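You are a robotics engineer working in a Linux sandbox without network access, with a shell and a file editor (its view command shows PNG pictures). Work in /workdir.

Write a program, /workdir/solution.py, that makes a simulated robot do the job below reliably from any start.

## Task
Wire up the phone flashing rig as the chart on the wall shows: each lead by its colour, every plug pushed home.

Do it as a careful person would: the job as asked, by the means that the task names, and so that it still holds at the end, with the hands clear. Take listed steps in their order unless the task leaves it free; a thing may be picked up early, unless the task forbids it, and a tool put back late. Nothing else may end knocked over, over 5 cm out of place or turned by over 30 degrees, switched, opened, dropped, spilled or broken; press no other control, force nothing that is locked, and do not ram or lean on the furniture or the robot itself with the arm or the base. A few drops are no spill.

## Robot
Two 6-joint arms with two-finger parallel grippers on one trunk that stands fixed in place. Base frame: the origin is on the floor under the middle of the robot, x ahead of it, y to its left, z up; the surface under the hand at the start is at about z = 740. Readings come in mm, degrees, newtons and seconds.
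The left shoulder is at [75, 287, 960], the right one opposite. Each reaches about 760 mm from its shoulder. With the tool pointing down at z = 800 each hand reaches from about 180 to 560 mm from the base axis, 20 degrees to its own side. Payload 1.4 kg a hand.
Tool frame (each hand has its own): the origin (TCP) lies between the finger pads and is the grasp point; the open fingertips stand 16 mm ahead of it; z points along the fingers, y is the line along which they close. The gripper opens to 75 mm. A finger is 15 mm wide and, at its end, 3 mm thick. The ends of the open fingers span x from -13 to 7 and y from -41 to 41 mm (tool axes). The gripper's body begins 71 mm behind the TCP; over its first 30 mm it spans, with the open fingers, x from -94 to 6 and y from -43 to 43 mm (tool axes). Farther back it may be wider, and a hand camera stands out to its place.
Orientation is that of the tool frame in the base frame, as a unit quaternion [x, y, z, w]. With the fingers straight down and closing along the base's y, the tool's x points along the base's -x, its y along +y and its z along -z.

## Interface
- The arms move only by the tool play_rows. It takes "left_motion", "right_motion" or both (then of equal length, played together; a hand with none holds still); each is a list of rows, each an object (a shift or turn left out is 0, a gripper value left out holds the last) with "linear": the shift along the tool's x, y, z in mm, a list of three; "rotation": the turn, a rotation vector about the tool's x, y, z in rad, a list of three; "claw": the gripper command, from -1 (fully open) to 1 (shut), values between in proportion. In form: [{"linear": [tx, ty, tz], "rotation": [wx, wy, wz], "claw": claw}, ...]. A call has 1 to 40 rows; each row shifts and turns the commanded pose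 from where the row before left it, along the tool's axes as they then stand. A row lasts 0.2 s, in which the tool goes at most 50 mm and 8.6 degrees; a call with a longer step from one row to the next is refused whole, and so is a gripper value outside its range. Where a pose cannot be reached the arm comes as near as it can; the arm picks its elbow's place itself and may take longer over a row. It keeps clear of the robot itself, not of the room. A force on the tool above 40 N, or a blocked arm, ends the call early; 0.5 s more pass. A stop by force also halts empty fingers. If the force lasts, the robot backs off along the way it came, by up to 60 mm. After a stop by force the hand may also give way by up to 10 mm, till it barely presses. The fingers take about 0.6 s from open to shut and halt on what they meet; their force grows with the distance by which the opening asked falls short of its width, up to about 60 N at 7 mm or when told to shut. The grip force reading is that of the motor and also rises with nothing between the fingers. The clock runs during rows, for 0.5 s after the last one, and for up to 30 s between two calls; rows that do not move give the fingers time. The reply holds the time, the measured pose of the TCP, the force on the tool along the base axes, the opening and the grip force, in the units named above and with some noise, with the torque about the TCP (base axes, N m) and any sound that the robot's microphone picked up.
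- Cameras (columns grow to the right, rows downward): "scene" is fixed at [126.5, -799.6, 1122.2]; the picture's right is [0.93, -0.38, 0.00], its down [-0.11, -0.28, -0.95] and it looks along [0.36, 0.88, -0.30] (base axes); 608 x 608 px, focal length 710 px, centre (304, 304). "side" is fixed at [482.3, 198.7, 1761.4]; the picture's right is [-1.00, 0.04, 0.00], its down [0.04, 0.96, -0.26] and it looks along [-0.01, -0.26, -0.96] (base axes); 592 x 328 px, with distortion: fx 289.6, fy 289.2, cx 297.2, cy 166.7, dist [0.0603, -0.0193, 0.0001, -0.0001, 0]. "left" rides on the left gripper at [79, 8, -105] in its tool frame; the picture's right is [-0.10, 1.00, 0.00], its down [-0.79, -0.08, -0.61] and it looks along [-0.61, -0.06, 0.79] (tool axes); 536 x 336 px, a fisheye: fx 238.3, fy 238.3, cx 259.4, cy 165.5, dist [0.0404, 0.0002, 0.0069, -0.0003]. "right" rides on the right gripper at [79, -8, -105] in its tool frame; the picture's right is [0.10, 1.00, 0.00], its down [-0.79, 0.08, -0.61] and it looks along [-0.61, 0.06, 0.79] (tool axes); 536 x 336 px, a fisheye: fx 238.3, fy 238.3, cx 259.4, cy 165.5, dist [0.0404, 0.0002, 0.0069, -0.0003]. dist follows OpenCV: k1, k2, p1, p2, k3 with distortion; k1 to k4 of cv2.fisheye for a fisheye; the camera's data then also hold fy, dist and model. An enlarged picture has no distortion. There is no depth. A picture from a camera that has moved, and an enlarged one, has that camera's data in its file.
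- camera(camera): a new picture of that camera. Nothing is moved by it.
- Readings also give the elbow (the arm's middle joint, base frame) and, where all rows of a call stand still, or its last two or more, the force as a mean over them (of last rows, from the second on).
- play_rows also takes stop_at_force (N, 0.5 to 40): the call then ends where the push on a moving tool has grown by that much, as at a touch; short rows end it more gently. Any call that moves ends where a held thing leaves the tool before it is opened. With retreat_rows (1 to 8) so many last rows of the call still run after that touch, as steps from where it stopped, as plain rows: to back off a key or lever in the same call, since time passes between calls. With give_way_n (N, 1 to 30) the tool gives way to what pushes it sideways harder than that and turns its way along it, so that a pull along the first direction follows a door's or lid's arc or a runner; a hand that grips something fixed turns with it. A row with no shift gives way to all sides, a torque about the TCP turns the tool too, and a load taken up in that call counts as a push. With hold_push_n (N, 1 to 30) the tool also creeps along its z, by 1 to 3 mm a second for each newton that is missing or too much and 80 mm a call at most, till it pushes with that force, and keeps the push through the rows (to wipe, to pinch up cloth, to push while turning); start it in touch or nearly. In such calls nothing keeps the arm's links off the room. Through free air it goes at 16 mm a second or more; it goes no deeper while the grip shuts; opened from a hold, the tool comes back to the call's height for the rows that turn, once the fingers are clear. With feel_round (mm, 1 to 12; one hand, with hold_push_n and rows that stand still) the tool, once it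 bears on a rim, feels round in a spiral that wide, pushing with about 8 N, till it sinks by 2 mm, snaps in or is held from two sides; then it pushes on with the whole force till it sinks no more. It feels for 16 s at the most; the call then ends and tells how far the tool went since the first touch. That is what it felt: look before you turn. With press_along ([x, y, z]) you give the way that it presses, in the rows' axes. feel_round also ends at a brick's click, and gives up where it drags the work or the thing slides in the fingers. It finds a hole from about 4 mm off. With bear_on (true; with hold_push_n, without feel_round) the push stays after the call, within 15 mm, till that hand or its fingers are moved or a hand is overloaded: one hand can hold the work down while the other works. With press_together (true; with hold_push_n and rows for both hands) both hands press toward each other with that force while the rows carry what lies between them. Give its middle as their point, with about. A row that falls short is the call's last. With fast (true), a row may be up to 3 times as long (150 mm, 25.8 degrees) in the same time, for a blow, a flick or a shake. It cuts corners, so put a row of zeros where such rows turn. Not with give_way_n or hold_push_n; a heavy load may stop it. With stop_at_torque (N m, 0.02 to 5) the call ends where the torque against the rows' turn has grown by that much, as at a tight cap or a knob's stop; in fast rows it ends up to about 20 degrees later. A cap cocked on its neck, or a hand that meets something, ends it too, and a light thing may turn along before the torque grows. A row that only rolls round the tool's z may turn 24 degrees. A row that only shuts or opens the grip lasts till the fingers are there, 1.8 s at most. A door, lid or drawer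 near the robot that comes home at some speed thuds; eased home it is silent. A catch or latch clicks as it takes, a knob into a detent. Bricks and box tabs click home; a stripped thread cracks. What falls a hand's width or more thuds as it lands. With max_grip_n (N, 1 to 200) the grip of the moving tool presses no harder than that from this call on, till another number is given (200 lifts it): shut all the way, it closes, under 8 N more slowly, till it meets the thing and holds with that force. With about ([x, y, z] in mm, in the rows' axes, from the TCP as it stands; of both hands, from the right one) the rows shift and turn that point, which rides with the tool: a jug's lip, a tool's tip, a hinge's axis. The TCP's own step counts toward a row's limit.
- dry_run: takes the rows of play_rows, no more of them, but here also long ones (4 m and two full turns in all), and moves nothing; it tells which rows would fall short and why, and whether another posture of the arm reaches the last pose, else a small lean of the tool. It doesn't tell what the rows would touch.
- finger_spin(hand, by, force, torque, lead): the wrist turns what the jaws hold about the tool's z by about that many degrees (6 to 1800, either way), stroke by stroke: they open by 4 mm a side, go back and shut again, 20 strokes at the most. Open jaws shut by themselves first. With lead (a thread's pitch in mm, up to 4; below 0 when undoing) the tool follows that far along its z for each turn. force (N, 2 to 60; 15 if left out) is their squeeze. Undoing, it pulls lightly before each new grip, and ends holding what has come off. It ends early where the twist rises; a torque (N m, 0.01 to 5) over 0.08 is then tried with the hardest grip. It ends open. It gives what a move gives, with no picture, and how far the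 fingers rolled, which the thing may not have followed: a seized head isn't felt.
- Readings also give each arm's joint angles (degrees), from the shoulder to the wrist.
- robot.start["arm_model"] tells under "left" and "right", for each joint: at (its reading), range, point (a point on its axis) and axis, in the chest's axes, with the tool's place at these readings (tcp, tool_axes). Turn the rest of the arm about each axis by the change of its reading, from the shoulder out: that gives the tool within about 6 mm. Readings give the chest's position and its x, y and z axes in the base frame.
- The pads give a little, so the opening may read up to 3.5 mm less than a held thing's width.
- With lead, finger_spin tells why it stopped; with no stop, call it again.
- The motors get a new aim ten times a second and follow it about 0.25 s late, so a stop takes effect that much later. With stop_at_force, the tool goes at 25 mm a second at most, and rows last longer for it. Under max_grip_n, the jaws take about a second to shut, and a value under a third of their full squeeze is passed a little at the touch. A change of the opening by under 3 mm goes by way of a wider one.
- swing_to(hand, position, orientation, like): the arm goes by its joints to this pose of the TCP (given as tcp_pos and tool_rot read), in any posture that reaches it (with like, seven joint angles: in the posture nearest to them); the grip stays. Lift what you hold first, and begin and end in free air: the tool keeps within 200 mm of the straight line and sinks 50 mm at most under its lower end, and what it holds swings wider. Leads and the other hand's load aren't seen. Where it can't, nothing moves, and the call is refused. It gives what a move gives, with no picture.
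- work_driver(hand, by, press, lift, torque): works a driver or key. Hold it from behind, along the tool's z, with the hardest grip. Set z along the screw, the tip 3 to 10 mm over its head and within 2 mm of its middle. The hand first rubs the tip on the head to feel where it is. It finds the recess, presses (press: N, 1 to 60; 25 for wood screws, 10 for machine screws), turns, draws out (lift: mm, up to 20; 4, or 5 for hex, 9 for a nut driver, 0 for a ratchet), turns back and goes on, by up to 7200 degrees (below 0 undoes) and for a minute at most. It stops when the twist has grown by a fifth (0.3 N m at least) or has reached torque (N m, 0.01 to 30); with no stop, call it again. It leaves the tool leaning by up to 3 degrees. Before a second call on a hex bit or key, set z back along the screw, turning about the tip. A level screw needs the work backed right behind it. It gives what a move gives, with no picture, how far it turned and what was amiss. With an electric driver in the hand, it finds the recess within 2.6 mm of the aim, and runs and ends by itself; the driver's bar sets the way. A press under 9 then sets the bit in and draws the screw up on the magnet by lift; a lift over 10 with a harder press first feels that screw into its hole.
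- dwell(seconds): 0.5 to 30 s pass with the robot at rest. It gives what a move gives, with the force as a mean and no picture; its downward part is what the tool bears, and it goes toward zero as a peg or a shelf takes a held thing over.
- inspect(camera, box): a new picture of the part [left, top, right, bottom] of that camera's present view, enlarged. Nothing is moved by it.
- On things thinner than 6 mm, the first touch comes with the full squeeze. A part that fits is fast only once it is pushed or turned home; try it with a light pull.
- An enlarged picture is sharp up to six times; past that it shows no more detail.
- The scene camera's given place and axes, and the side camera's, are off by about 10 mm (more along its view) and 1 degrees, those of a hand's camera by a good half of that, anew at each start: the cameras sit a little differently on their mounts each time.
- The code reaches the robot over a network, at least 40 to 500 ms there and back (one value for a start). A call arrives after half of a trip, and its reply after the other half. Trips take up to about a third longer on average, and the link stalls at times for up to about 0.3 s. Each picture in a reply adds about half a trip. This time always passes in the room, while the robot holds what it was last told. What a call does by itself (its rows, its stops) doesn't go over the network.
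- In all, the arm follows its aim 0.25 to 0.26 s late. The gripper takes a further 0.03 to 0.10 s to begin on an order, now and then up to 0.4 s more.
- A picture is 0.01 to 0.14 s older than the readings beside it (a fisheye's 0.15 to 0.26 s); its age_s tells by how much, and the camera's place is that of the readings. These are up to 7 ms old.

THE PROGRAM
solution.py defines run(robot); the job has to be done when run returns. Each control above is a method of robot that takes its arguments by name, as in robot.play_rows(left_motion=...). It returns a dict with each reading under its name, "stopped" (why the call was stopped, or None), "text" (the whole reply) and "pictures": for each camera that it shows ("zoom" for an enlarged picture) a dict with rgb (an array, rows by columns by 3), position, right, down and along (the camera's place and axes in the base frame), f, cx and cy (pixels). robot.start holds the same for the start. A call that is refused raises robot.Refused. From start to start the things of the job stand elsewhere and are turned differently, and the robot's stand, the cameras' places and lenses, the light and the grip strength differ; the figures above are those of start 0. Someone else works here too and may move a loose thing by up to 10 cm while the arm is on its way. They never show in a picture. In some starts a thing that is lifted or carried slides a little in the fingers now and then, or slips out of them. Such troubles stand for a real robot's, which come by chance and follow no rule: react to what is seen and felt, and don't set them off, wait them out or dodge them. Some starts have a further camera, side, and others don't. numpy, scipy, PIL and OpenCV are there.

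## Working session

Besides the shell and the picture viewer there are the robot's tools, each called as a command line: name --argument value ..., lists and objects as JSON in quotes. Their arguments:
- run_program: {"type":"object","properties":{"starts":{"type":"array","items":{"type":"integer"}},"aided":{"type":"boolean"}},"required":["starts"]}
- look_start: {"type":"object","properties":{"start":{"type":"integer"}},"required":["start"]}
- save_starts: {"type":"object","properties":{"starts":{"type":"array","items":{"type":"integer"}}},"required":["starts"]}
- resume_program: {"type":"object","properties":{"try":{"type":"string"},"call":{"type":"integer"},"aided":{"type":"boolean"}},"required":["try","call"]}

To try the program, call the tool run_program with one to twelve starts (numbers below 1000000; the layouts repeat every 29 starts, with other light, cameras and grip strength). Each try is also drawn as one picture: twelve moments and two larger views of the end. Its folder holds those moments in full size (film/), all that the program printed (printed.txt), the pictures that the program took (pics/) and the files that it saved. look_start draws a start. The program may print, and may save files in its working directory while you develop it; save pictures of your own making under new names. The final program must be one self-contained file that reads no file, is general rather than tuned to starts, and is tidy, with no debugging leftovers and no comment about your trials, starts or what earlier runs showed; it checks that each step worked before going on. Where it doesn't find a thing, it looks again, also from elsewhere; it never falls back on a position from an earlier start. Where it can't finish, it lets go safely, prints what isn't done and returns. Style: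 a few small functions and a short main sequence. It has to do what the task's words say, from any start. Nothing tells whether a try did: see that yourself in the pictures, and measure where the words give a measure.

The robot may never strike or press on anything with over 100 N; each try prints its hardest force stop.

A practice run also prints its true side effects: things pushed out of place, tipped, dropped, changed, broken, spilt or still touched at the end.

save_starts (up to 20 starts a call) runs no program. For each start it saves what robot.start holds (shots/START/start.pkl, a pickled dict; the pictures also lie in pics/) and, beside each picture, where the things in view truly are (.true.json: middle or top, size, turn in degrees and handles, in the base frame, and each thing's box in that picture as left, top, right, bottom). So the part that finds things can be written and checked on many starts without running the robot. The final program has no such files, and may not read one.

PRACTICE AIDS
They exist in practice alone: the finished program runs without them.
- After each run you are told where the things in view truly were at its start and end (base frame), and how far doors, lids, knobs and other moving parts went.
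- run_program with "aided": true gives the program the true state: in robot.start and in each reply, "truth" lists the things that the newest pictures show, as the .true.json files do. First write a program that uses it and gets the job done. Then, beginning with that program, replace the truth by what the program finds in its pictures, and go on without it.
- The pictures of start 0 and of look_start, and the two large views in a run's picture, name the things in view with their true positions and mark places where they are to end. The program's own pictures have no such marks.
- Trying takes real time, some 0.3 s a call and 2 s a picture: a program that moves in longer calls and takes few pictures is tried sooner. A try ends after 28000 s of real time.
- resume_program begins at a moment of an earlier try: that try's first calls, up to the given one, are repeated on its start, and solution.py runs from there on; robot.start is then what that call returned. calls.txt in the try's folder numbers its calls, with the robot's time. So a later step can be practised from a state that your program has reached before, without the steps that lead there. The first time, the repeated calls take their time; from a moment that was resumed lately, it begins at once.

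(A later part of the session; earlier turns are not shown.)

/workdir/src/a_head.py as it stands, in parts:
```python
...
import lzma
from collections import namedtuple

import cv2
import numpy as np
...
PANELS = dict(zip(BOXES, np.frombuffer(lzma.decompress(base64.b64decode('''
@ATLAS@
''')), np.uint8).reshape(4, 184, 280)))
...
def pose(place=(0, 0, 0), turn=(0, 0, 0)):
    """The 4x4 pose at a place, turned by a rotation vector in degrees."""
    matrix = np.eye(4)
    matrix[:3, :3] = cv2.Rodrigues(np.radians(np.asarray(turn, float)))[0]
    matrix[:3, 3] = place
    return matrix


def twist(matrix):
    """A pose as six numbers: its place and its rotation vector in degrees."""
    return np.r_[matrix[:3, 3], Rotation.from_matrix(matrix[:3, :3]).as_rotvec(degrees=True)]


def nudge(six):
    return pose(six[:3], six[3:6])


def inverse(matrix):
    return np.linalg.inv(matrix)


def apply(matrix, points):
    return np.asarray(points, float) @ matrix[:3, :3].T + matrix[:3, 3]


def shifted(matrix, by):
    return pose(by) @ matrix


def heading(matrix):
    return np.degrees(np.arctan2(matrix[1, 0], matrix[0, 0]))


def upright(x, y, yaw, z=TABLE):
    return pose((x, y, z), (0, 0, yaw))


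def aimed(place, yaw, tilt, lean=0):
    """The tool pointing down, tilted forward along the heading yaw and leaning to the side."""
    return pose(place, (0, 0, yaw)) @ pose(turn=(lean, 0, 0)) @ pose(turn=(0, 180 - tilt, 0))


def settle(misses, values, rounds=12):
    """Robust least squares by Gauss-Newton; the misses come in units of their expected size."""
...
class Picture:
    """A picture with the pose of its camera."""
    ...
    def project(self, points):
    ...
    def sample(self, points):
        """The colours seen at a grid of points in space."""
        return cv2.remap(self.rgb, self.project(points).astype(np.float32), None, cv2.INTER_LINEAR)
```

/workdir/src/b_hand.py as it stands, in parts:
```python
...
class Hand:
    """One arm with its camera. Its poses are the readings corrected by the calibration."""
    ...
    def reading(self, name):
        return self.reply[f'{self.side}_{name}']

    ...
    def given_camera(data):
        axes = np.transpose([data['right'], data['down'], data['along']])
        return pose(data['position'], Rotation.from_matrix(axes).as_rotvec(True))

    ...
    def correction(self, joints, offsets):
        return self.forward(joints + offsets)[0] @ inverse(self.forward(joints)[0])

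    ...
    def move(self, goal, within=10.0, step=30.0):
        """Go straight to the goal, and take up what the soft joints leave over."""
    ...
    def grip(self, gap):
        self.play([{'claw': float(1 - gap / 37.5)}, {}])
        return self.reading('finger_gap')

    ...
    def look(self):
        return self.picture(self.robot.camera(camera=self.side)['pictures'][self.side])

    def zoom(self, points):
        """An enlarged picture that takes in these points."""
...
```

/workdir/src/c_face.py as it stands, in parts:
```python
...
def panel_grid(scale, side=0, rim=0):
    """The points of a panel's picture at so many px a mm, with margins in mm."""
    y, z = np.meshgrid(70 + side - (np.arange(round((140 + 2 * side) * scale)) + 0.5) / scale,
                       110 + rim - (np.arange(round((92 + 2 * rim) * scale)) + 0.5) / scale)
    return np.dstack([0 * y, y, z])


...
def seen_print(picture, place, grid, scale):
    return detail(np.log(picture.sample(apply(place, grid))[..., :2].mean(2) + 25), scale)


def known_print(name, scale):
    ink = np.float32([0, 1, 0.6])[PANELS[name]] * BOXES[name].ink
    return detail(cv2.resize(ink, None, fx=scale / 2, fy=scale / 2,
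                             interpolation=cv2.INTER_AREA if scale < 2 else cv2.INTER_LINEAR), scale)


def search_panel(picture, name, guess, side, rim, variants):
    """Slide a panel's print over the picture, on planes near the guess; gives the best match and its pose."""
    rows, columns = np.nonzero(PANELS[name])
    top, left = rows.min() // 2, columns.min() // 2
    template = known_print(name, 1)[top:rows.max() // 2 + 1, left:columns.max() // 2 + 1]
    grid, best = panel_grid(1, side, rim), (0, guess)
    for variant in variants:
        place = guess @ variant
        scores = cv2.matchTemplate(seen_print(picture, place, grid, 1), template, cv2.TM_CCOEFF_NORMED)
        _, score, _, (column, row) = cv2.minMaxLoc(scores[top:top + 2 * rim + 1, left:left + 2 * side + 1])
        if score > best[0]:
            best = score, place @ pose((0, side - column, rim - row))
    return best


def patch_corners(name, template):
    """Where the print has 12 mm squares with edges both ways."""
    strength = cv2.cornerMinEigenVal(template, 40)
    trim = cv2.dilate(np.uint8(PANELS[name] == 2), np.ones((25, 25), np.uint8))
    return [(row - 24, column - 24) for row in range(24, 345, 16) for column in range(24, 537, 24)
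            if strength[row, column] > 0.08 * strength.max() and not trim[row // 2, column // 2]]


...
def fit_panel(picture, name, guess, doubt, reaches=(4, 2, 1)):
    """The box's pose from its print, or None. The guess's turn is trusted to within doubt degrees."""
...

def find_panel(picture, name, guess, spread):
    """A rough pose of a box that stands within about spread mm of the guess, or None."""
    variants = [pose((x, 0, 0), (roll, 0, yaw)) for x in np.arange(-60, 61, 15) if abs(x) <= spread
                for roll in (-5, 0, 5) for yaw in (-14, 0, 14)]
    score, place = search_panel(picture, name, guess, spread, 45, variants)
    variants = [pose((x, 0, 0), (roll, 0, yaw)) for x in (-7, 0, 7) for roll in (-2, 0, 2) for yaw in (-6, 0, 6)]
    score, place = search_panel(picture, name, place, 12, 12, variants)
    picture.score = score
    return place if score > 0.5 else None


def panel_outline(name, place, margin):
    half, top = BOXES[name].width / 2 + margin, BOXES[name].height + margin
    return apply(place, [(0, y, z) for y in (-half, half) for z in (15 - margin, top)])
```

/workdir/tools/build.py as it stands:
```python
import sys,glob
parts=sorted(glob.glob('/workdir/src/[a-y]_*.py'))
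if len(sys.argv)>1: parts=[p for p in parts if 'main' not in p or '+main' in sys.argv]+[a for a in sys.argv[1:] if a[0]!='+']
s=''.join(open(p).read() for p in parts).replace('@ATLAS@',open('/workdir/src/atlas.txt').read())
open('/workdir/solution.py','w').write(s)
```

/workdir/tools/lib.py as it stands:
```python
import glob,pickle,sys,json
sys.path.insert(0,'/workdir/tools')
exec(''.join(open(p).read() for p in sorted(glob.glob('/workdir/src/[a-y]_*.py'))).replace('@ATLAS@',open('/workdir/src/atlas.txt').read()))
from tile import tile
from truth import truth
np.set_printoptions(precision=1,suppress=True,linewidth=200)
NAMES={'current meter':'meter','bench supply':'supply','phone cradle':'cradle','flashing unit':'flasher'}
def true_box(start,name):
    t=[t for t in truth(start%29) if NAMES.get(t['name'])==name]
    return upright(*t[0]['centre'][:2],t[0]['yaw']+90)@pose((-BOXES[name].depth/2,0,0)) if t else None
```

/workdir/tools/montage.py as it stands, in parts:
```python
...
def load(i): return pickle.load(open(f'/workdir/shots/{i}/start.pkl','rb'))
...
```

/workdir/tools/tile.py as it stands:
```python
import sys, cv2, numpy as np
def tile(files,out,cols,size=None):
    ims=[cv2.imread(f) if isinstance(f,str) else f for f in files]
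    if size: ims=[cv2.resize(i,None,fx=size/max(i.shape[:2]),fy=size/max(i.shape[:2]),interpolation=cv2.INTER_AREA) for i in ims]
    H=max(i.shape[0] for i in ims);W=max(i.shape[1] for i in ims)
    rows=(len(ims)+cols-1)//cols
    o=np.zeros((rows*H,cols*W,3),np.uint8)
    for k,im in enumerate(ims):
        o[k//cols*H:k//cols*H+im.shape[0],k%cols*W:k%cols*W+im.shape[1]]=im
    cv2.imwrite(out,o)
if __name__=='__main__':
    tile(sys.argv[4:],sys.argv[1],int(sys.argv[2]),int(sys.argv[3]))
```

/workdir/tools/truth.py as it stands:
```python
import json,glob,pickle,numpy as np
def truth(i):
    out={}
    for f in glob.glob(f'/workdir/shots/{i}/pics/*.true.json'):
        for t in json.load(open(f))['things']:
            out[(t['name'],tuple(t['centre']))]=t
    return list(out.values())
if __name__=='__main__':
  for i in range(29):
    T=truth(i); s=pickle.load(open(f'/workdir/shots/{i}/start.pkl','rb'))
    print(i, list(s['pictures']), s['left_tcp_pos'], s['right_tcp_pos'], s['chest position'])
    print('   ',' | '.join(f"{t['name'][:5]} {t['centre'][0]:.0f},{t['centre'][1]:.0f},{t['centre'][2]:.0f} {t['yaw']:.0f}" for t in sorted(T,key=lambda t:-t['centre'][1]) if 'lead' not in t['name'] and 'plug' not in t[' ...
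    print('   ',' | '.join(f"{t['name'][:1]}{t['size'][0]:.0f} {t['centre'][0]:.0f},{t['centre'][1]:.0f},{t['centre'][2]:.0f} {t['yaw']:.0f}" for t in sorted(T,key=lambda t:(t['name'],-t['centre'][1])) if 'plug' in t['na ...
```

```bash
cd /workdir; cat > src/d_calib.py <<'E'

# ---------------------------------------------------------------- calibration
FINGERTIPS = np.array([[-1.0, -39.0, 15.0], [-1.0, 39.0, 15.0]])
Sighting = namedtuple('Sighting', 'hand joints tool name box')


def rest(hand):
    hand.move(aimed((380, 390 * hand.sign, 960), 0, 55))


def see_fingertips(hand):
    """Where the open fingertips show in the hand's camera, against the wall: x/z and y/z of each."""
    picture = hand.zoom(apply(hand.pose(), FINGERTIPS * (1, 1.7, 1)))
    grey = cv2.GaussianBlur(picture.rgb.mean(2), (0, 0), 1)
    _, labels, stats, _ = cv2.connectedComponentsWithStats(np.uint8(grey < 0.55 * np.percentile(grey[:120], 80)))
    fingers = np.isin(labels, [i for i in np.unique(labels[-1]) if i and stats[i, cv2.CC_STAT_AREA] > 3000])
    tops = np.where(fingers.any(0), fingers.argmax(0), len(grey))
    tips = []
    for columns in np.array_split(np.arange(len(tops)), 2):
        top = tops[columns].min()
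        tips.append((columns[tops[columns] <= top + 2].mean(), top))
    return (np.array(tips) - (picture.data['cx'], picture.data['cy'])) / picture.data['f']


def sight_box(hand, name, guess, spread):
    """Look closely at a box's panel; gives the sighting, or None."""
    picture = hand.zoom(panel_outline(name, guess, spread / 2 + 10))
    rough = find_panel(picture, name, guess, spread)
    place = None if rough is None else fit_panel(picture, name, rough, 15)
    log('sight', hand, picture, name, place)
    if place is not None:
        return Sighting(hand, picture.joints, picture.tool, name, inverse(picture.pose) @ place)


def view_of(box, yaw, tilt, lean):
    """A pose from which the panel shows just below the fingertips."""
    return box @ aimed((0, 0, 55), yaw, tilt, lean) @ pose((-9, 0, -125))


def level(place):
    return upright(place[0, 3], place[1, 3], heading(place))


def calibrate(hands, sightings):
    """Fit the joints' offsets, the cameras' mounts and the boxes' places to all that was seen."""
    names = sorted({s.name for s in sightings})
    first = {s.name: s.tool @ s.hand.mount @ s.box for s in sightings}
    centre = pose((0, 0, 55))

    def misses(values):
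        places = {name: upright(*values[24 + 3 * i:27 + 3 * i]) for i, name in enumerate(names)}
        parts = []
        for hand, own in zip(hands, values[:24].reshape(2, 12)):
            mount = hand.nominal_mount @ nudge(own[:6])
            tips = apply(inverse(mount), FINGERTIPS)
            parts += [own / (10, 10, 10, 2, 2, 2, 1.5, 1.5, 1.5, 4, 4, 4), (tips[:, :2] / tips[:, 2:] - hand.tips).ravel() / 0.002]
            for s in sightings:
                if s.hand is hand:
                    seen = hand.correction(s.joints, own[6:]) @ s.tool @ mount @ s.box
                    parts.append(twist(inverse(places[s.name] @ centre) @ seen @ centre) / (1.5, 1.5, 1.5, 0.5, 0.7, 0.5))
        return np.concatenate(parts)
    values, left = settle(misses, np.r_[np.zeros(24), np.ravel([(*first[n][:2, 3], heading(first[n])) for n in names])], 8)
    for hand, own in zip(hands, values[:24].reshape(2, 12)):
        hand.mount, hand.offsets = hand.nominal_mount @ nudge(own[:6]), own[6:]
        print(hand.side, own.round(1))
    print('calibration rms', np.sqrt(np.mean(left ** 2)), np.abs(left).max())
    return {name: upright(*values[24 + 3 * i:27 + 3 * i]) for i, name in enumerate(names)}


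def survey(hands):
    """Find the four boxes, and calibrate both arms on them."""
    views = [(0, 50, 0), (35, 35, 15), (-35, 55, 10), (-30, 30, -15), (35, 55, -15), (0, 25, 0)]
    sightings = []
    for hand in hands:
        rest(hand)
    for hand, names in zip(hands, (('meter', 'supply', 'cradle'), ('flasher', 'cradle', 'supply'))):
        hand.tips = see_fingertips(hand)
        rough = {}
        for y in (130, 30, 230):
            hand.move(aimed((380, y * hand.sign, 900), 0, 50))
            picture = hand.look()
            for name in names:
                if rough.get(name) is None:
                    rough[name] = find_panel(picture, name, upright(500, 255 - 170 * list(BOXES).index(name), 0), 180)
                    log('rough', hand, picture, name, rough[name])
            if all(place is not None for place in rough.values()):
                break
        for i, view in enumerate(views):
            name = names[(0, 0, 1, 1, 1, 2)[i]]
            if rough[name] is not None:
                goal = view_of(level(rough[name]), view[0] * hand.sign, view[1], view[2] * hand.sign)
                hand.move(goal)
                sightings.append(sight_box(hand, name, rough[name], 30))
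        rest(hand)
    return calibrate(hands, [s for s in sightings if s])

E
cat > src/y_log.py <<'E'

LOG = []


def log(tag, hand, picture, *more):
    LOG.append(dict(tag=tag, side=hand.side, data=picture.data, pose=picture.pose, joints=picture.joints, tool=picture.tool,
                    true=hand.pose(), gap=hand.reading('finger_gap'), more=more, note=getattr(picture, 'note', None), score=getattr(picture, 'score', None)))


def dump(robot, **more):
    import pickle
    pickle.dump(dict(log=LOG, start=robot.start, **more), open('log.pkl', 'wb'))

E
cat > /tmp/exp.py <<'E'

def run(robot):
    np.set_printoptions(precision=1,suppress=True,linewidth=200)
    hands = Hand(robot, 'left'), Hand(robot, 'right')
    try:
        boxes = survey(hands)
        print({n:(*b[:2,3].round(1).tolist(),round(float(heading(b)),1)) for n,b in boxes.items()})
        for hand in hands:
            for g in (75,20):
                hand.grip(g); log('finger',hand,hand.zoom(apply(hand.pose(), FINGERTIPS * (1, 1.7, 1))))
            hand.grip(75)
        hand=hands[1]
        sc=robot.start['pictures']['scene'];d=sc['position']-np.array([330,-200,900]);yaw=np.degrees(np.arctan2(d[1],d[0]))+90
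        if abs(yaw)<40:
            hand.move(aimed((330,-200,900),yaw,0,0));hand.grip(0)
            u=Picture(sc,Hand.given_camera(sc)).project(apply(hand.pose(),(-10,0,-50)));u=np.clip(u,130,470)
            p=robot.inspect(camera='scene',box=[int(u[0]-130),int(u[1]-130),int(u[0]+130),int(u[1]+130)])['pictures']['zoom']
            P=hand.picture(p);P.pose=Hand.given_camera(p);log('profile',hand,P)
    finally:
        dump(robot,tips=[getattr(h,'tips',None) for h in hands])
E
python3 tools/build.py /tmp/exp.py; cat > /tmp/t.py <<'E'
import sys; sys.path.insert(0,'/workdir/tools')
from lib import *
A=[];b=[]
for i,u in((11,(301,347)),(6,(222,565)),(0,(122,568))):
    p=pickle.load(open(f'/workdir/shots/{i}/start.pkl','rb'))['pictures']['scene']
    d=p['along']+p['right']*(u[0]-p['cx'])/p['f']+p['down']*(u[1]-p['cy'])/p['f'];d/=np.linalg.norm(d)
    print(i,p['position'],[(p['position']+d*(z-p['position'][2])/d[2]) for z in(800,825,850,875)])
E
python3 /tmp/t.py
```

```text
11 [ -77.  -704.4 1091. ] [array([576.8, -21.7, 800. ]), array([520.6, -80.3, 825. ]), array([ 464.4, -139. ,  850. ]), array([ 408.3, -197.6,  875. ])]
6 [ -40.  -755.3 1139.8] [array([ 207.9, -359.6,  800. ]), array([ 189.7, -388.7,  825. ]), array([ 171.4, -417.8,  850. ]), array([ 153.2, -446.9,  875. ])]
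0 [ 126.5 -799.6 1122.2] [array([ 166.1, -369. ,  800. ]), array([ 163. , -402.4,  825. ]), array([ 159.9, -435.8,  850. ]), array([ 156.8, -469.2,  875. ])]
```

run_program --starts '[0,7,9,16]'

```text
start 0: the program ran to its end; ended at 104 s after 51 calls; force stops 0; side effects: none; picture: runs/008_start0/film.png
truly, at the start (base frame, mm): red lead middle [422.0, 3.0, 743.0]; red plug middle [410.0, 248.0, 745.0], turned 2.0 degrees; red plug middle [437.0, -243.0, 745.0], turned -179.0 degrees; orange lead middle [330.0, 87.0, 742.0]; orange plug middle [336.0, 334.0, 745.0], turned -1.0 degrees; orange plug middle [328.0, -160.0, 745.0], turned 179.0 degrees; white lead middle [404.0, -100.0, 742.0]; white plug middle [426.0, 145.0, 745.0], turned -9.0 degrees; white plug middle [394.0, -345.0, 744.0], turned 178.0 degrees; green lead middle [304.0, -5.0, 743.0]; green plug middle [338.0, 238.0, 746.0], turned -13.0 degrees; green plug middle [279.0, -251.0, 745.0], turned 174.0 degrees; phone cradle middle [546.0, -128.0, 776.0], turned -86.0 degrees; bench supply middle [559.0, 35.0, 795.0], turned -90.0 degrees; flashing unit middle [550.0, -313.0, 783.0], turned -107.0 degrees; current meter middle [560.0, 186.0, 788.0], turned -86.0 degrees
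truly, at the end (base frame, mm): red lead middle [422.0, 3.0, 743.0]; red plug middle [410.0, 248.0, 745.0], turned 2.0 degrees; red plug middle [437.0, -243.0, 745.0], turned -179.0 degrees; orange lead middle [330.0, 87.0, 742.0]; orange plug middle [336.0, 334.0, 745.0], turned -1.0 degrees; orange plug middle [328.0, -160.0, 745.0], turned 179.0 degrees; white lead middle [404.0, -100.0, 742.0]; white plug middle [426.0, 145.0, 745.0], turned -9.0 degrees; white plug middle [394.0, -345.0, 744.0], turned 178.0 degrees; green lead middle [304.0, -5.0, 743.0]; green plug middle [338.0, 238.0, 746.0], turned -13.0 degrees; green plug middle [279.0, -251.0, 745.0], turned 174.0 degrees; phone cradle middle [546.0, -128.0, 776.0], turned -86.0 degrees; flashing unit middle [550.0, -313.0, 783.0], turned -107.0 degrees; current meter middle [560.0, 186.0, 788.0], turned -86.0 degrees; bench supply middle [559.0, 35.0, 795.0], turned -90.0 degrees
left [ 4.6  5.4 -9.9 -0.6  0.3  0.1 -0.2  0.3  1.1  2.6  1.5  3. ]
right [-0.9  7.  -4.3 -0.2  1.   0.2  1.5  0.7  0.   0.1  0.8 -0.4]
calibration rms 2.307893402194062 18.76228477064579
{'cradle': (473.9, -124.2, 4.5), 'flasher': (492.7, -289.5, -15.9), 'meter': (495.7, 190.4, 4.2), 'supply': (482.7, 42.8, 0.8)}

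start 7: the program ran to its end; ended at 98 s after 51 calls; force stops 0; side effects: none; picture: runs/008_start7/film.png
truly, at the start (base frame, mm): red lead middle [480.0, -18.0, 743.0]; red plug middle [491.0, 228.0, 746.0], turned -2.0 degrees; red plug middle [444.0, -261.0, 746.0], turned 164.0 degrees; orange lead middle [423.0, 59.0, 743.0]; orange plug middle [407.0, 303.0, 745.0], turned -5.0 degrees; orange plug middle [487.0, -178.0, 746.0], turned -158.0 degrees; white lead middle [462.0, -92.0, 742.0]; white plug middle [452.0, 153.0, 745.0], turned 4.0 degrees; white plug middle [485.0, -334.0, 744.0], turned -179.0 degrees; green lead middle [370.0, -102.0, 743.0]; green plug middle [458.0, 121.0, 750.0], turned -37.0 degrees; green plug middle [329.0, -344.0, 745.0], turned 170.0 degrees; bench supply middle [591.0, 42.0, 795.0], turned -80.0 degrees; phone cradle middle [600.0, -146.0, 776.0], turned -90.0 degrees; current meter middle [619.0, 205.0, 788.0], turned -90.0 degrees; flashing unit middle [596.0, -320.0, 783.0], turned -97.0 degrees
truly, at the end (base frame, mm): red lead middle [480.0, -18.0, 743.0]; red plug middle [491.0, 228.0, 746.0], turned -2.0 degrees; red plug middle [444.0, -261.0, 746.0], turned 164.0 degrees; orange lead middle [423.0, 59.0, 743.0]; orange plug middle [407.0, 303.0, 745.0], turned -5.0 degrees; orange plug middle [487.0, -178.0, 746.0], turned -158.0 degrees; white lead middle [462.0, -92.0, 742.0]; white plug middle [452.0, 153.0, 745.0], turned 4.0 degrees; white plug middle [485.0, -334.0, 744.0], turned -179.0 degrees; green lead middle [370.0, -102.0, 743.0]; green plug middle [458.0, 121.0, 750.0], turned -37.0 degrees; green plug middle [329.0, -344.0, 745.0], turned 170.0 degrees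; phone cradle middle [600.0, -146.0, 776.0], turned -90.0 degrees; flashing unit middle [596.0, -320.0, 783.0], turned -97.0 degrees; current meter middle [619.0, 205.0, 788.0], turned -90.0 degrees; bench supply middle [591.0, 42.0, 795.0], turned -80.0 degrees
left [-2.2  8.8 -8.  -0.2  0.5 -1.6  0.8  0.5  0.2 -5.6 -3.  -1.2]
right [-3.8  7.9 -4.1 -0.4  0.1 -0.2 -2.7  1.3 -1.3  1.4 -0.2 -2.4]
calibration rms 13.721448854043105 120.75528989434785
{'cradle': (538.7, -164.5, -4.5), 'flasher': (537.2, -335.6, -10.7), 'meter': (575.8, 182.1, -3.6), 'supply': (533.8, 8.2, 5.8)}

start 9: the program ran to its end; ended at 112 s after 53 calls; force stops 0; side effects: none; picture: runs/008_start9/film.png
truly, at the start (base frame, mm): red lead middle [492.0, 192.0, 742.0]; red plug middle [494.0, 439.0, 745.0], turned 0.0 degrees; red plug middle [490.0, -55.0, 745.0], turned 180.0 degrees; orange lead middle [450.0, 166.0, 742.0]; orange plug middle [456.0, 413.0, 745.0], turned -1.0 degrees; orange plug middle [448.0, -81.0, 745.0], turned 179.0 degrees; white lead middle [470.0, 20.0, 742.0]; white plug middle [468.0, 267.0, 745.0], turned 0.0 degrees; white plug middle [470.0, -225.0, 744.0], turned -180.0 degrees; green lead middle [371.0, 135.0, 742.0]; green plug middle [369.0, 380.0, 744.0], turned 0.0 degrees; green plug middle [372.0, -112.0, 745.0], turned -180.0 degrees; flashing unit middle [596.0, -152.0, 783.0], turned -85.0 degrees; phone cradle middle [599.0, 4.0, 776.0], turned -92.0 degrees; current meter middle [594.0, 374.0, 788.0], turned -73.0 degrees
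truly, at the end (base frame, mm): red lead middle [492.0, 192.0, 742.0]; red plug middle [494.0, 439.0, 745.0], turned 0.0 degrees; red plug middle [490.0, -55.0, 745.0], turned 180.0 degrees; orange lead middle [450.0, 166.0, 742.0]; orange plug middle [456.0, 413.0, 745.0], turned -1.0 degrees; orange plug middle [448.0, -81.0, 745.0], turned 179.0 degrees; white lead middle [470.0, 20.0, 742.0]; white plug middle [468.0, 267.0, 745.0], turned 0.0 degrees; white plug middle [470.0, -225.0, 744.0], turned -180.0 degrees; green lead middle [371.0, 135.0, 742.0]; green plug middle [369.0, 380.0, 744.0], turned 0.0 degrees; green plug middle [372.0, -112.0, 745.0], turned -180.0 degrees; current meter middle [594.0, 374.0, 788.0], turned -73.0 degrees; flashing unit middle [596.0, -152.0, 783.0], turned -85.0 degrees; bench supply middle [609.0, 185.0, 795.0], turned -90.0 degrees; phone cradle middle [599.0, 4.0, 776.0], turned -92.0 degrees
left [-6.   4.5  1.5 -0.1  0.9  0.2 -0.7  1.   0.2  2.9 -0.1 -3.7]
right [ -9.1  -4.3 -17.3  -0.4   1.3  -0.    0.5   0.7   0.3   1.6   0.3  -1.4]
calibration rms 4.880531746354357 38.60721338771005
{'cradle': (521.5, 8.2, -1.0), 'flasher': (528.0, -156.6, 6.7), 'meter': (523.3, 363.7, 18.7), 'supply': (526.0, 190.3, 1.4)}

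start 16: the program ran to its end; ended at 99 s after 55 calls; force stops 0; side effects: none; picture: runs/008_start16/film.png
truly, at the start (base frame, mm): red lead middle [428.0, 158.0, 742.0]; red plug middle [387.0, 401.0, 745.0], turned 9.0 degrees; red plug middle [463.0, -86.0, 745.0], turned -171.0 degrees; orange lead middle [363.0, 33.0, 746.0]; orange plug middle [424.0, 271.0, 745.0], turned 161.0 degrees; orange plug middle [295.0, -204.0, 745.0], turned -21.0 degrees; white lead middle [414.0, -68.0, 742.0]; white plug middle [406.0, 178.0, 745.0], turned 2.0 degrees; white plug middle [417.0, -312.0, 744.0], turned -180.0 degrees; green lead middle [327.0, 51.0, 742.0]; green plug middle [316.0, 295.0, 744.0], turned 3.0 degrees; green plug middle [340.0, -196.0, 745.0], turned -178.0 degrees; bench supply middle [559.0, 85.0, 795.0], turned -90.0 degrees; current meter middle [563.0, 241.0, 788.0], turned -90.0 degrees; phone cradle middle [559.0, -90.0, 776.0], turned -90.0 degrees; flashing unit middle [546.0, -257.0, 783.0], turned -87.0 degrees
truly, at the end (base frame, mm): red lead middle [428.0, 158.0, 742.0]; red plug middle [387.0, 401.0, 745.0], turned 9.0 degrees; red plug middle [463.0, -86.0, 745.0], turned -171.0 degrees; orange lead middle [363.0, 33.0, 746.0]; orange plug middle [424.0, 271.0, 745.0], turned 161.0 degrees; orange plug middle [295.0, -204.0, 745.0], turned -21.0 degrees; white lead middle [414.0, -68.0, 742.0]; white plug middle [406.0, 178.0, 745.0], turned 2.0 degrees; white plug middle [417.0, -312.0, 744.0], turned -180.0 degrees; green lead middle [327.0, 51.0, 742.0]; green plug middle [340.0, -196.0, 745.0], turned -178.0 degrees; flashing unit middle [546.0, -257.0, 783.0], turned -87.0 degrees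; phone cradle middle [559.0, -90.0, 776.0], turned -90.0 degrees; current meter middle [563.0, 241.0, 788.0], turned -90.0 degrees; bench supply middle [559.0, 85.0, 795.0], turned -90.0 degrees
left [-0.9  3.  -5.3 -0.8  0.2 -0.5  1.1  0.6 -0.2  0.5  0.2  0.1]
right [-6.2  7.7 -0.7  0.3  2.8  0.7 -1.7  0.5  0.6  3.5  0.   0.4]
calibration rms 2.5986346689029456 18.22169262453738
{'cradle': (483.6, -97.7, -1.1), 'flasher': (475.3, -273.8, 2.6), 'meter': (503.8, 231.6, -1.1), 'supply': (484.5, 74.3, -0.7)}
```

```bash
cd /workdir; cat > /tmp/t.py <<'E'
import sys; sys.path.insert(0,'/workdir/tools')
from lib import *
ims=[]
for s in(0,7,9,16):
    D=pickle.load(open(f'/workdir/runs/008_start{s}/log.pkl','rb'))
    print(s,[(l['more'][0][:3],round(l['score'],2),l['note'] and l['note'][:2]) for l in D['log'] if l['tag']=='sight'])
    print([t.ravel().round(3).tolist() for t in D['tips']])
    F=[l for l in D['log'] if l['tag']=='finger']
    for l,t in zip(F[::2],D['tips']):
        im=l['data']['rgb'][:,:,::-1].copy()
        for u in t*l['data']['f']+(l['data']['cx'],l['data']['cy']): cv2.circle(im,tuple(u.round().astype(int)),6,(0,0,255),2)
        ims.append(im)
    for l in D['log']:
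        if l['tag']=='profile': cv2.imwrite(f'/workdir/view/prof{s}.png',l['data']['rgb'][:,:,::-1])
tile(ims,'/workdir/view/a.png',4,300)
E
python3 /tmp/t.py; ls view
```

```text
0 [('met', 0.82, (91, 92)), ('met', 0.66, (90, 92)), ('sup', 0.61, (97, 108)), ('sup', 0.4, None), ('sup', 0.68, (92, 108)), ('cra', 0.83, (73, 74)), ('fla', 0.85, (173, 185)), ('fla', 0.68, (170, 185)), ('cra', 0.77, (70, 74)), ('cra', 0.78, (65, 73)), ('cra', 0.69, (66, 74)), ('sup', 0.79, (93, 108))]
[[-0.29, -0.084, 0.218, -0.126], [-0.322, -0.142, 0.244, -0.099]]
7 [('met', 0.76, (91, 92)), ('met', 0.48, None), ('sup', 0.6, (96, 108)), ('sup', 0.44, None), ('sup', 0.53, (93, 108)), ('cra', 0.74, (70, 74)), ('fla', 0.71, (173, 185)), ('fla', 0.35, None), ('cra', 0.73, (72, 74)), ('cra', 0.49, None), ('cra', 0.7, (70, 74)), ('sup', 0.64, (93, 108))]
[[-0.481, -0.106, 0.275, -0.134], [-0.244, -0.144, 0.321, -0.098]]
9 [('met', 0.54, (91, 92)), ('met', 0.53, (17, 30)), ('sup', 0.69, (97, 108)), ('sup', 0.4, None), ('sup', 0.56, (95, 108)), ('cra', 0.71, (74, 74)), ('fla', 0.81, (173, 185)), ('fla', 0.56, (174, 183)), ('cra', 0.69, (72, 74)), ('cra', 0.5, (67, 70)), ('cra', 0.52, (69, 74)), ('sup', 0.82, (94, 108))]
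[[-0.172, -0.108, 0.299, -0.121], [-0.254, -0.065, 0.266, -0.026]]
16 [('met', 0.8, (91, 92)), ('met', 0.88, (89, 92)), ('sup', 0.81, (94, 108)), ('sup', 0.86, (93, 108)), ('sup', 0.85, (93, 108)), ('cra', 0.73, (70, 74)), ('fla', 0.7, (173, 185)), ('fla', 0.38, None), ('cra', 0.72, (72, 74)), ('cra', 0.62, (72, 73)), ('cra', 0.67, (69, 74)), ('sup', 0.71, (93, 108))]
[[-0.293, -0.077, 0.27, -0.116], [-0.301, -0.141, 0.259, -0.1]]
a.png
b.png
m1.png
m2.png
m3.png
prof0.png
prof16.png
prof7.png
prof9.png
```

View /workdir/view/a.png

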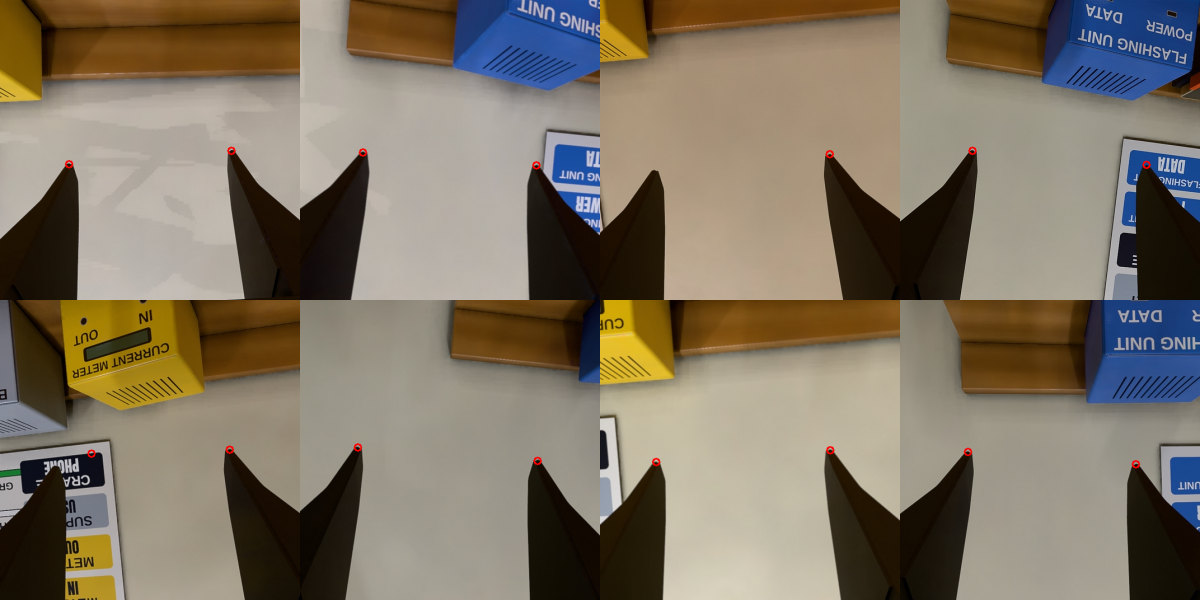

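```bash
cd /workdir; cat > /tmp/t.py <<'E'
import sys; sys.path.insert(0,'/workdir/tools')
from lib import *
ims=[]
for s in(0,16):
    D=pickle.load(open(f'/workdir/runs/008_start{s}/log.pkl','rb'))
    l=[l for l in D['log'] if l['tag']=='profile'][0];P=Picture(l['data'],l['pose'])
    x,z=np.meshgrid(np.arange(-130,130,1/2.5),np.arange(-160,60,1/2.5))
    im=P.sample(apply(l['true'],np.dstack([x,0*x,z])));im=(255*(im/255.)**.6).astype(np.uint8)[:,:,::-1].copy()
    for X in range(-120,130,20): cv2.line(im,(int((X+130)*2.5),0),(int((X+130)*2.5),550),(0,255,255) if X==0 else (0,150,0),1)
    for Z in range(-160,60,20): cv2.line(im,(0,int((Z+160)*2.5)),(650,int((Z+160)*2.5)),(0,255,255) if Z==0 else (0,150,0),1)
    ims.append(im);print(apply(inverse(l['true']),l['pose'][:3,3]))
tile(ims,'/workdir/view/a.png',2)
E
python3 /tmp/t.py
```

```text
[  -1.  -632.6 -221.9]
[   0.6 -481.8 -520.3]
```

View /workdir/view/a.png

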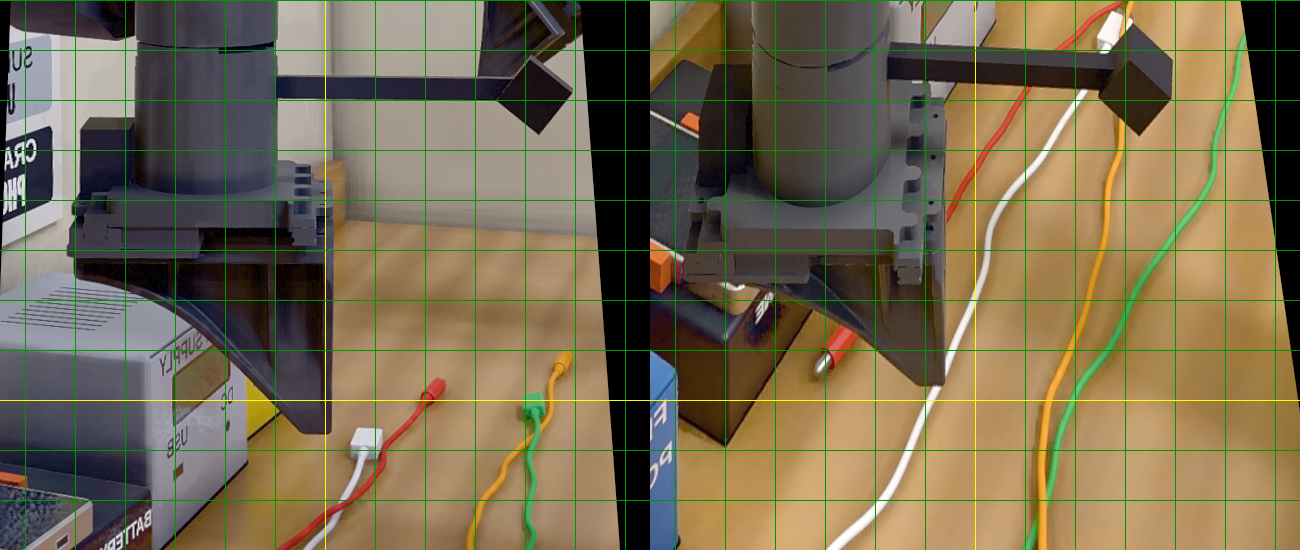

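```bash
cd /workdir; python3 - <<'E'
s=open('src/c_face.py').read()
a=s.index("def search_panel");b=s.index("def patch_corners")
s=s[:a]+'''def search_panel(picture, name, guess, side, rim, variants):
    """Slide a panel's print over the picture, on planes near the guess; gives the best match and its pose."""
    rows, columns = np.nonzero(PANELS[name])
    top, left = rows.min() // 2, columns.min() // 2
    template = known_print(name, 1)[top:rows.max() // 2 + 1, left:columns.max() // 2 + 1]
    grid, best = panel_grid(1, side, rim), (0, guess)
    sight = apply(guess, PANEL_MIDDLE) - picture.pose[:3, 3]
    for farther, roll, yaw in variants:
        place = shifted(guess, sight * farther / sight[0]) @ pose(PANEL_MIDDLE, (roll, 0, yaw)) @ pose(-PANEL_MIDDLE)
        scores = cv2.matchTemplate(seen_print(picture, place, grid, 1), template, cv2.TM_CCOEFF_NORMED)
        _, score, _, (column, row) = cv2.minMaxLoc(scores[top:top + 2 * rim + 1, left:left + 2 * side + 1])
        if score > best[0]:
            best = score, place @ pose((0, side - column, rim - row))
    return best


'''+s[b:]
a=s.index("def find_panel");b=s.index("def panel_outline")
s=s[:a]+'''def find_panel(picture, name, guess, spread):
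    """A rough pose of a box that stands within about spread mm of the guess, or None."""
    depths = [x for x in range(-72, 73, 12) if abs(x) <= spread]
    score, place = search_panel(picture, name, guess, spread + 10, 45, product(depths, (-4, 0, 4), (-12, 0, 12)))
    for size in (1, 0.5):
        steps = [(-size * step, 0, size * step) for step in (7, 2, 6)]
        score, place = search_panel(picture, name, place, 10, 10, product(*steps))
    picture.score = score
    return place if score > 0.45 else None


'''+s[b:]
s=s.replace("z up.\n","z up.\nPANEL_MIDDLE = np.array([0, 0, 55])\n\n")
open('src/c_face.py','w').write(s)
s=open('src/a_head.py').read()
s=s.replace("from collections import namedtuple\n","from collections import namedtuple\nfrom itertools import product\n")
open('src/a_head.py','w').write(s)
E
cat > /tmp/t.py <<'E'
import sys; sys.path.insert(0,'/workdir/tools')
from lib import *
class Fake:
    def __init__(s,start): s.start=start
out={}
for s in(0,7,9,16):
    D=pickle.load(open(f'/workdir/runs/008_start{s}/log.pkl','rb'));rough={};S=[]
    for l in D['log']:
        P=Picture(l['data'],l['pose'])
        if l['tag']=='rough': rough[l['side'],l['more'][0]]=l['more'][1]
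        if l['tag']=='sight':
            n=l['more'][0];r=find_panel(P,n,rough[l['side'],n],30);f=None if r is None else fit_panel(P,n,r,15)
            S.append((l['side'],l['joints'],l['tool'],n,None if f is None else inverse(P.pose)@f,round(P.score,2),getattr(P,'note',None)))
    print(s,[(x[3][:3],x[5],x[6] and x[6][0]) for x in S]);out[s]=S
pickle.dump(out,open('/tmp/sight.pkl','wb'))
E
python3 /tmp/t.py
cat > /tmp/t2.py <<'E'
import sys; sys.path.insert(0,'/workdir/tools')
from lib import *
class Fake:
    def __init__(s,start): s.start=start
out=pickle.load(open('/tmp/sight.pkl','rb'));centre=pose((0,0,55))
for s,S in out.items():
    D=pickle.load(open(f'/workdir/runs/008_start{s}/log.pkl','rb'))
    for side,tips in zip(('left','right'),D['tips']):
        h=Hand(Fake(D['start']),side);X=[x for x in S if x[0]==side and x[4] is not None and true_box(s,x[3]) is not None]
        def f(v):
            m=h.nominal_mount@nudge(v[:6])
            return np.r_[v/(10,10,10,1,1,1,1.5,1.5,1.5,4,4,4),np.ravel([twist(inverse(true_box(s,x[3])@centre)@h.correction(x[1],v[6:])@x[2]@m@x[4]@centre)/(1.5,1.5,1.5,.5,.7,.5) for x in X])]
        v,r=settle(f,np.zeros(12));m=h.nominal_mount@nudge(v[:6])
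        d=np.c_[tips,[1,1]];d=d@m[:3,:3].T;P=m[:3,3]+d*((16-m[2,3])/d[:,2])[:,None]
        print(s,side,len(X),v,'rms',np.sqrt((r[12:].reshape(-1,6)**2).mean(0))*(1.5,1.5,1.5,.5,.7,.5),'tips',P[:,:2].ravel())
E
python3 /tmp/t2.py
```

```text
0 [('met', 0.86, 91), ('met', 0.83, 90), ('sup', 0.66, 97), ('sup', 0.48, 13), ('sup', 0.83, 92), ('cra', 0.84, 73), ('fla', 0.89, 173), ('fla', 0.79, 170), ('cra', 0.81, 72), ('cra', 0.73, 65), ('cra', 0.73, 66), ('sup', 0.78, 93)]
7 [('met', 0.86, 91), ('met', 0.48, 92), ('sup', 0.73, 96), ('sup', 0.49, 94), ('sup', 0.72, 94), ('cra', 0.8, 70), ('fla', 0.95, 173), ('fla', 0.44, None), ('cra', 0.76, 72), ('cra', 0.45, None), ('cra', 0.74, 70), ('sup', 0.67, 93)]
9 [('met', 0.84, 91), ('met', 0.5, 16), ('sup', 0.81, 97), ('sup', 0.63, 97), ('sup', 0.68, 95), ('cra', 0.77, 74), ('fla', 0.87, 173), ('fla', 0.72, 175), ('cra', 0.76, 72), ('cra', 0.62, 67), ('cra', 0.71, 70), ('sup', 0.82, 94)]
16 [('met', 0.88, 91), ('met', 0.82, 89), ('sup', 0.81, 94), ('sup', 0.86, 93), ('sup', 0.85, 93), ('cra', 0.75, 70), ('fla', 0.86, 173), ('fla', 0.41, None), ('cra', 0.76, 72), ('cra', 0.71, 72), ('cra', 0.73, 69), ('sup', 0.78, 93)]
0 left 5 [  2.1  -6.2 -17.3  -0.9  -0.2  -0.4  -1.1   1.1  -2.8   5.6   1.1   2. ] rms [4.2 4.  1.1 0.4 0.5 0.3] tips [ 11.8 -42.3  12.7  36.3]
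0 right 6 [ 2.2  3.2 -6.  -0.3  1.   0.4  0.1  0.1  0.3 -0.   0.6 -1.3] rms [0.3 1.  1.1 0.3 0.3 0.4] tips [  2.8 -41.7   3.1  42.2]
7 left 6 [  2.4   5.4 -11.8  -0.5   1.7   0.4   0.2  -2.5   4.1  -6.1  -2.6   2.1] rms [4.6 2.4 3.5 0.7 0.6 0.3] tips [  6.2 -67.1  -0.6  48.9]
7 right 4 [-7.7  3.  -3.4 -0.3  0.6  0.4 -0.1 -0.   0.3  0.2 -0.2 -3.8] rms [0.7 2.  0.9 0.3 0.2 0.5] tips [  4.6 -41.1   4.3  41.6]
9 left 2 [-7.2  3.7 22.4 -3.1 -0.3  0.1 -0.  -0.   0.1  6.8 -0.3 -2.6] rms [0.3 1.3 0.3 0.2 0.2 0.1] tips [ -6.3 -29.6 -10.3  29.3]
9 right 5 [ -0.1  -6.4 -16.1   0.1   0.5   0.2  -0.5   0.6  -0.3   1.2   0.4  -2.1] rms [0.8 1.  1.8 0.2 0.1 0.3] tips [  2.9 -37.9   3.1  44.7]
16 left 6 [ 1.4 -1.  -6.1 -0.6 -0.2 -0.2  0.  -0.   0.   0.3  0.3  0.2] rms [0.9 0.9 0.6 0.2 0.5 0.2] tips [  4.4 -42.1   3.4  40.7]
16 right 5 [-1.   1.2  2.4  1.2  3.1  0.6 -2.1  0.5  0.3  2.3 -0.7 -0.3] rms [2.  3.1 8.7 0.8 1.2 0.4] tips [  8.1 -35.7   8.8  41.6]
```

```bash
cd /workdir; cat > /tmp/t.py <<'E'
import sys; sys.path.insert(0,'/workdir/tools')
from lib import *
ims=[]
for s,ks in((0,[3]),(7,[1,3,7,9]),(9,[1]),(16,[7])):
    D=pickle.load(open(f'/workdir/runs/008_start{s}/log.pkl','rb'));S=[l for l in D['log'] if l['tag']=='sight']
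    ims+=[S[k]['data']['rgb'][::-1,::-1,::-1] for k in ks]
tile(ims,'/workdir/view/a.png',4,270)
class Fake:
    def __init__(s,start): s.start=start
out=pickle.load(open('/tmp/sight.pkl','rb'));centre=pose((0,0,55))
for s,side in((7,'left'),(16,'right')):
    D=pickle.load(open(f'/workdir/runs/008_start{s}/log.pkl','rb'));h=Hand(Fake(D['start']),side)
    for x in out[s]:
        if x[0]==side and x[4] is not None: print(s,x[3],x[1],twist(inverse(true_box(s,x[3])@centre)@x[2]@h.mount@x[4]@centre))
E
python3 /tmp/t.py
```

```text
7 meter [ 12.9   9.9 130.   -9.  100.2   8.8] [  5.1   7.7 -28.6   3.7   4.5  -0.2]
7 meter [ 24.2  51.3  50.4  69.5 126.9  51.3] [-4.3 19.1 -9.3  5.3  5.5 -2.3]
7 supply [ 34.5  15.2 131.9 -20.9 102.5  -3.6] [ 12.1   7.5 -26.2   5.2   2.   -0.6]
7 supply [20.1 28.  90.6 30.7 76.   5.3] [  2.4   6.1 -22.2   3.9   2.6  -1.7]
7 supply [ 50.9  42.5  79.9  48.5 145.2  97. ] [17.4 13.9  0.3  6.5  0.6 -2.4]
7 cradle [ 48.   70.6  15.1  74.5 118.7  56. ] [ 11.3  25.4 -16.4   5.    2.3  -2.3]
16 flasher [ 11.3  -6.9 146.5  -9.3  98.8   7.3] [10.3 -3.5 23.5 -0.7 -5.1 -1.1]
16 cradle [ 29.1   7.5 141.1 -23.9  91.3 -11.4] [ 9.2 12.2 27.2  1.8 -4.9 -2.2]
16 cradle [16.4 25.4 94.  33.  70.3 -5.3] [17.3  9.2  5.9 -0.2 -5.3 -1.3]
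16 cradle [ 50.7  28.2 104.8  26.9 142.8  83.4] [-1.2 15.9 12.5  3.  -3.3 -1.5]
16 supply [ 48.3  70.6  13.1  79.3 111.7  48.4] [ 0.3 14.5 -4.5 -0.1 -1.6 -0.7]
```

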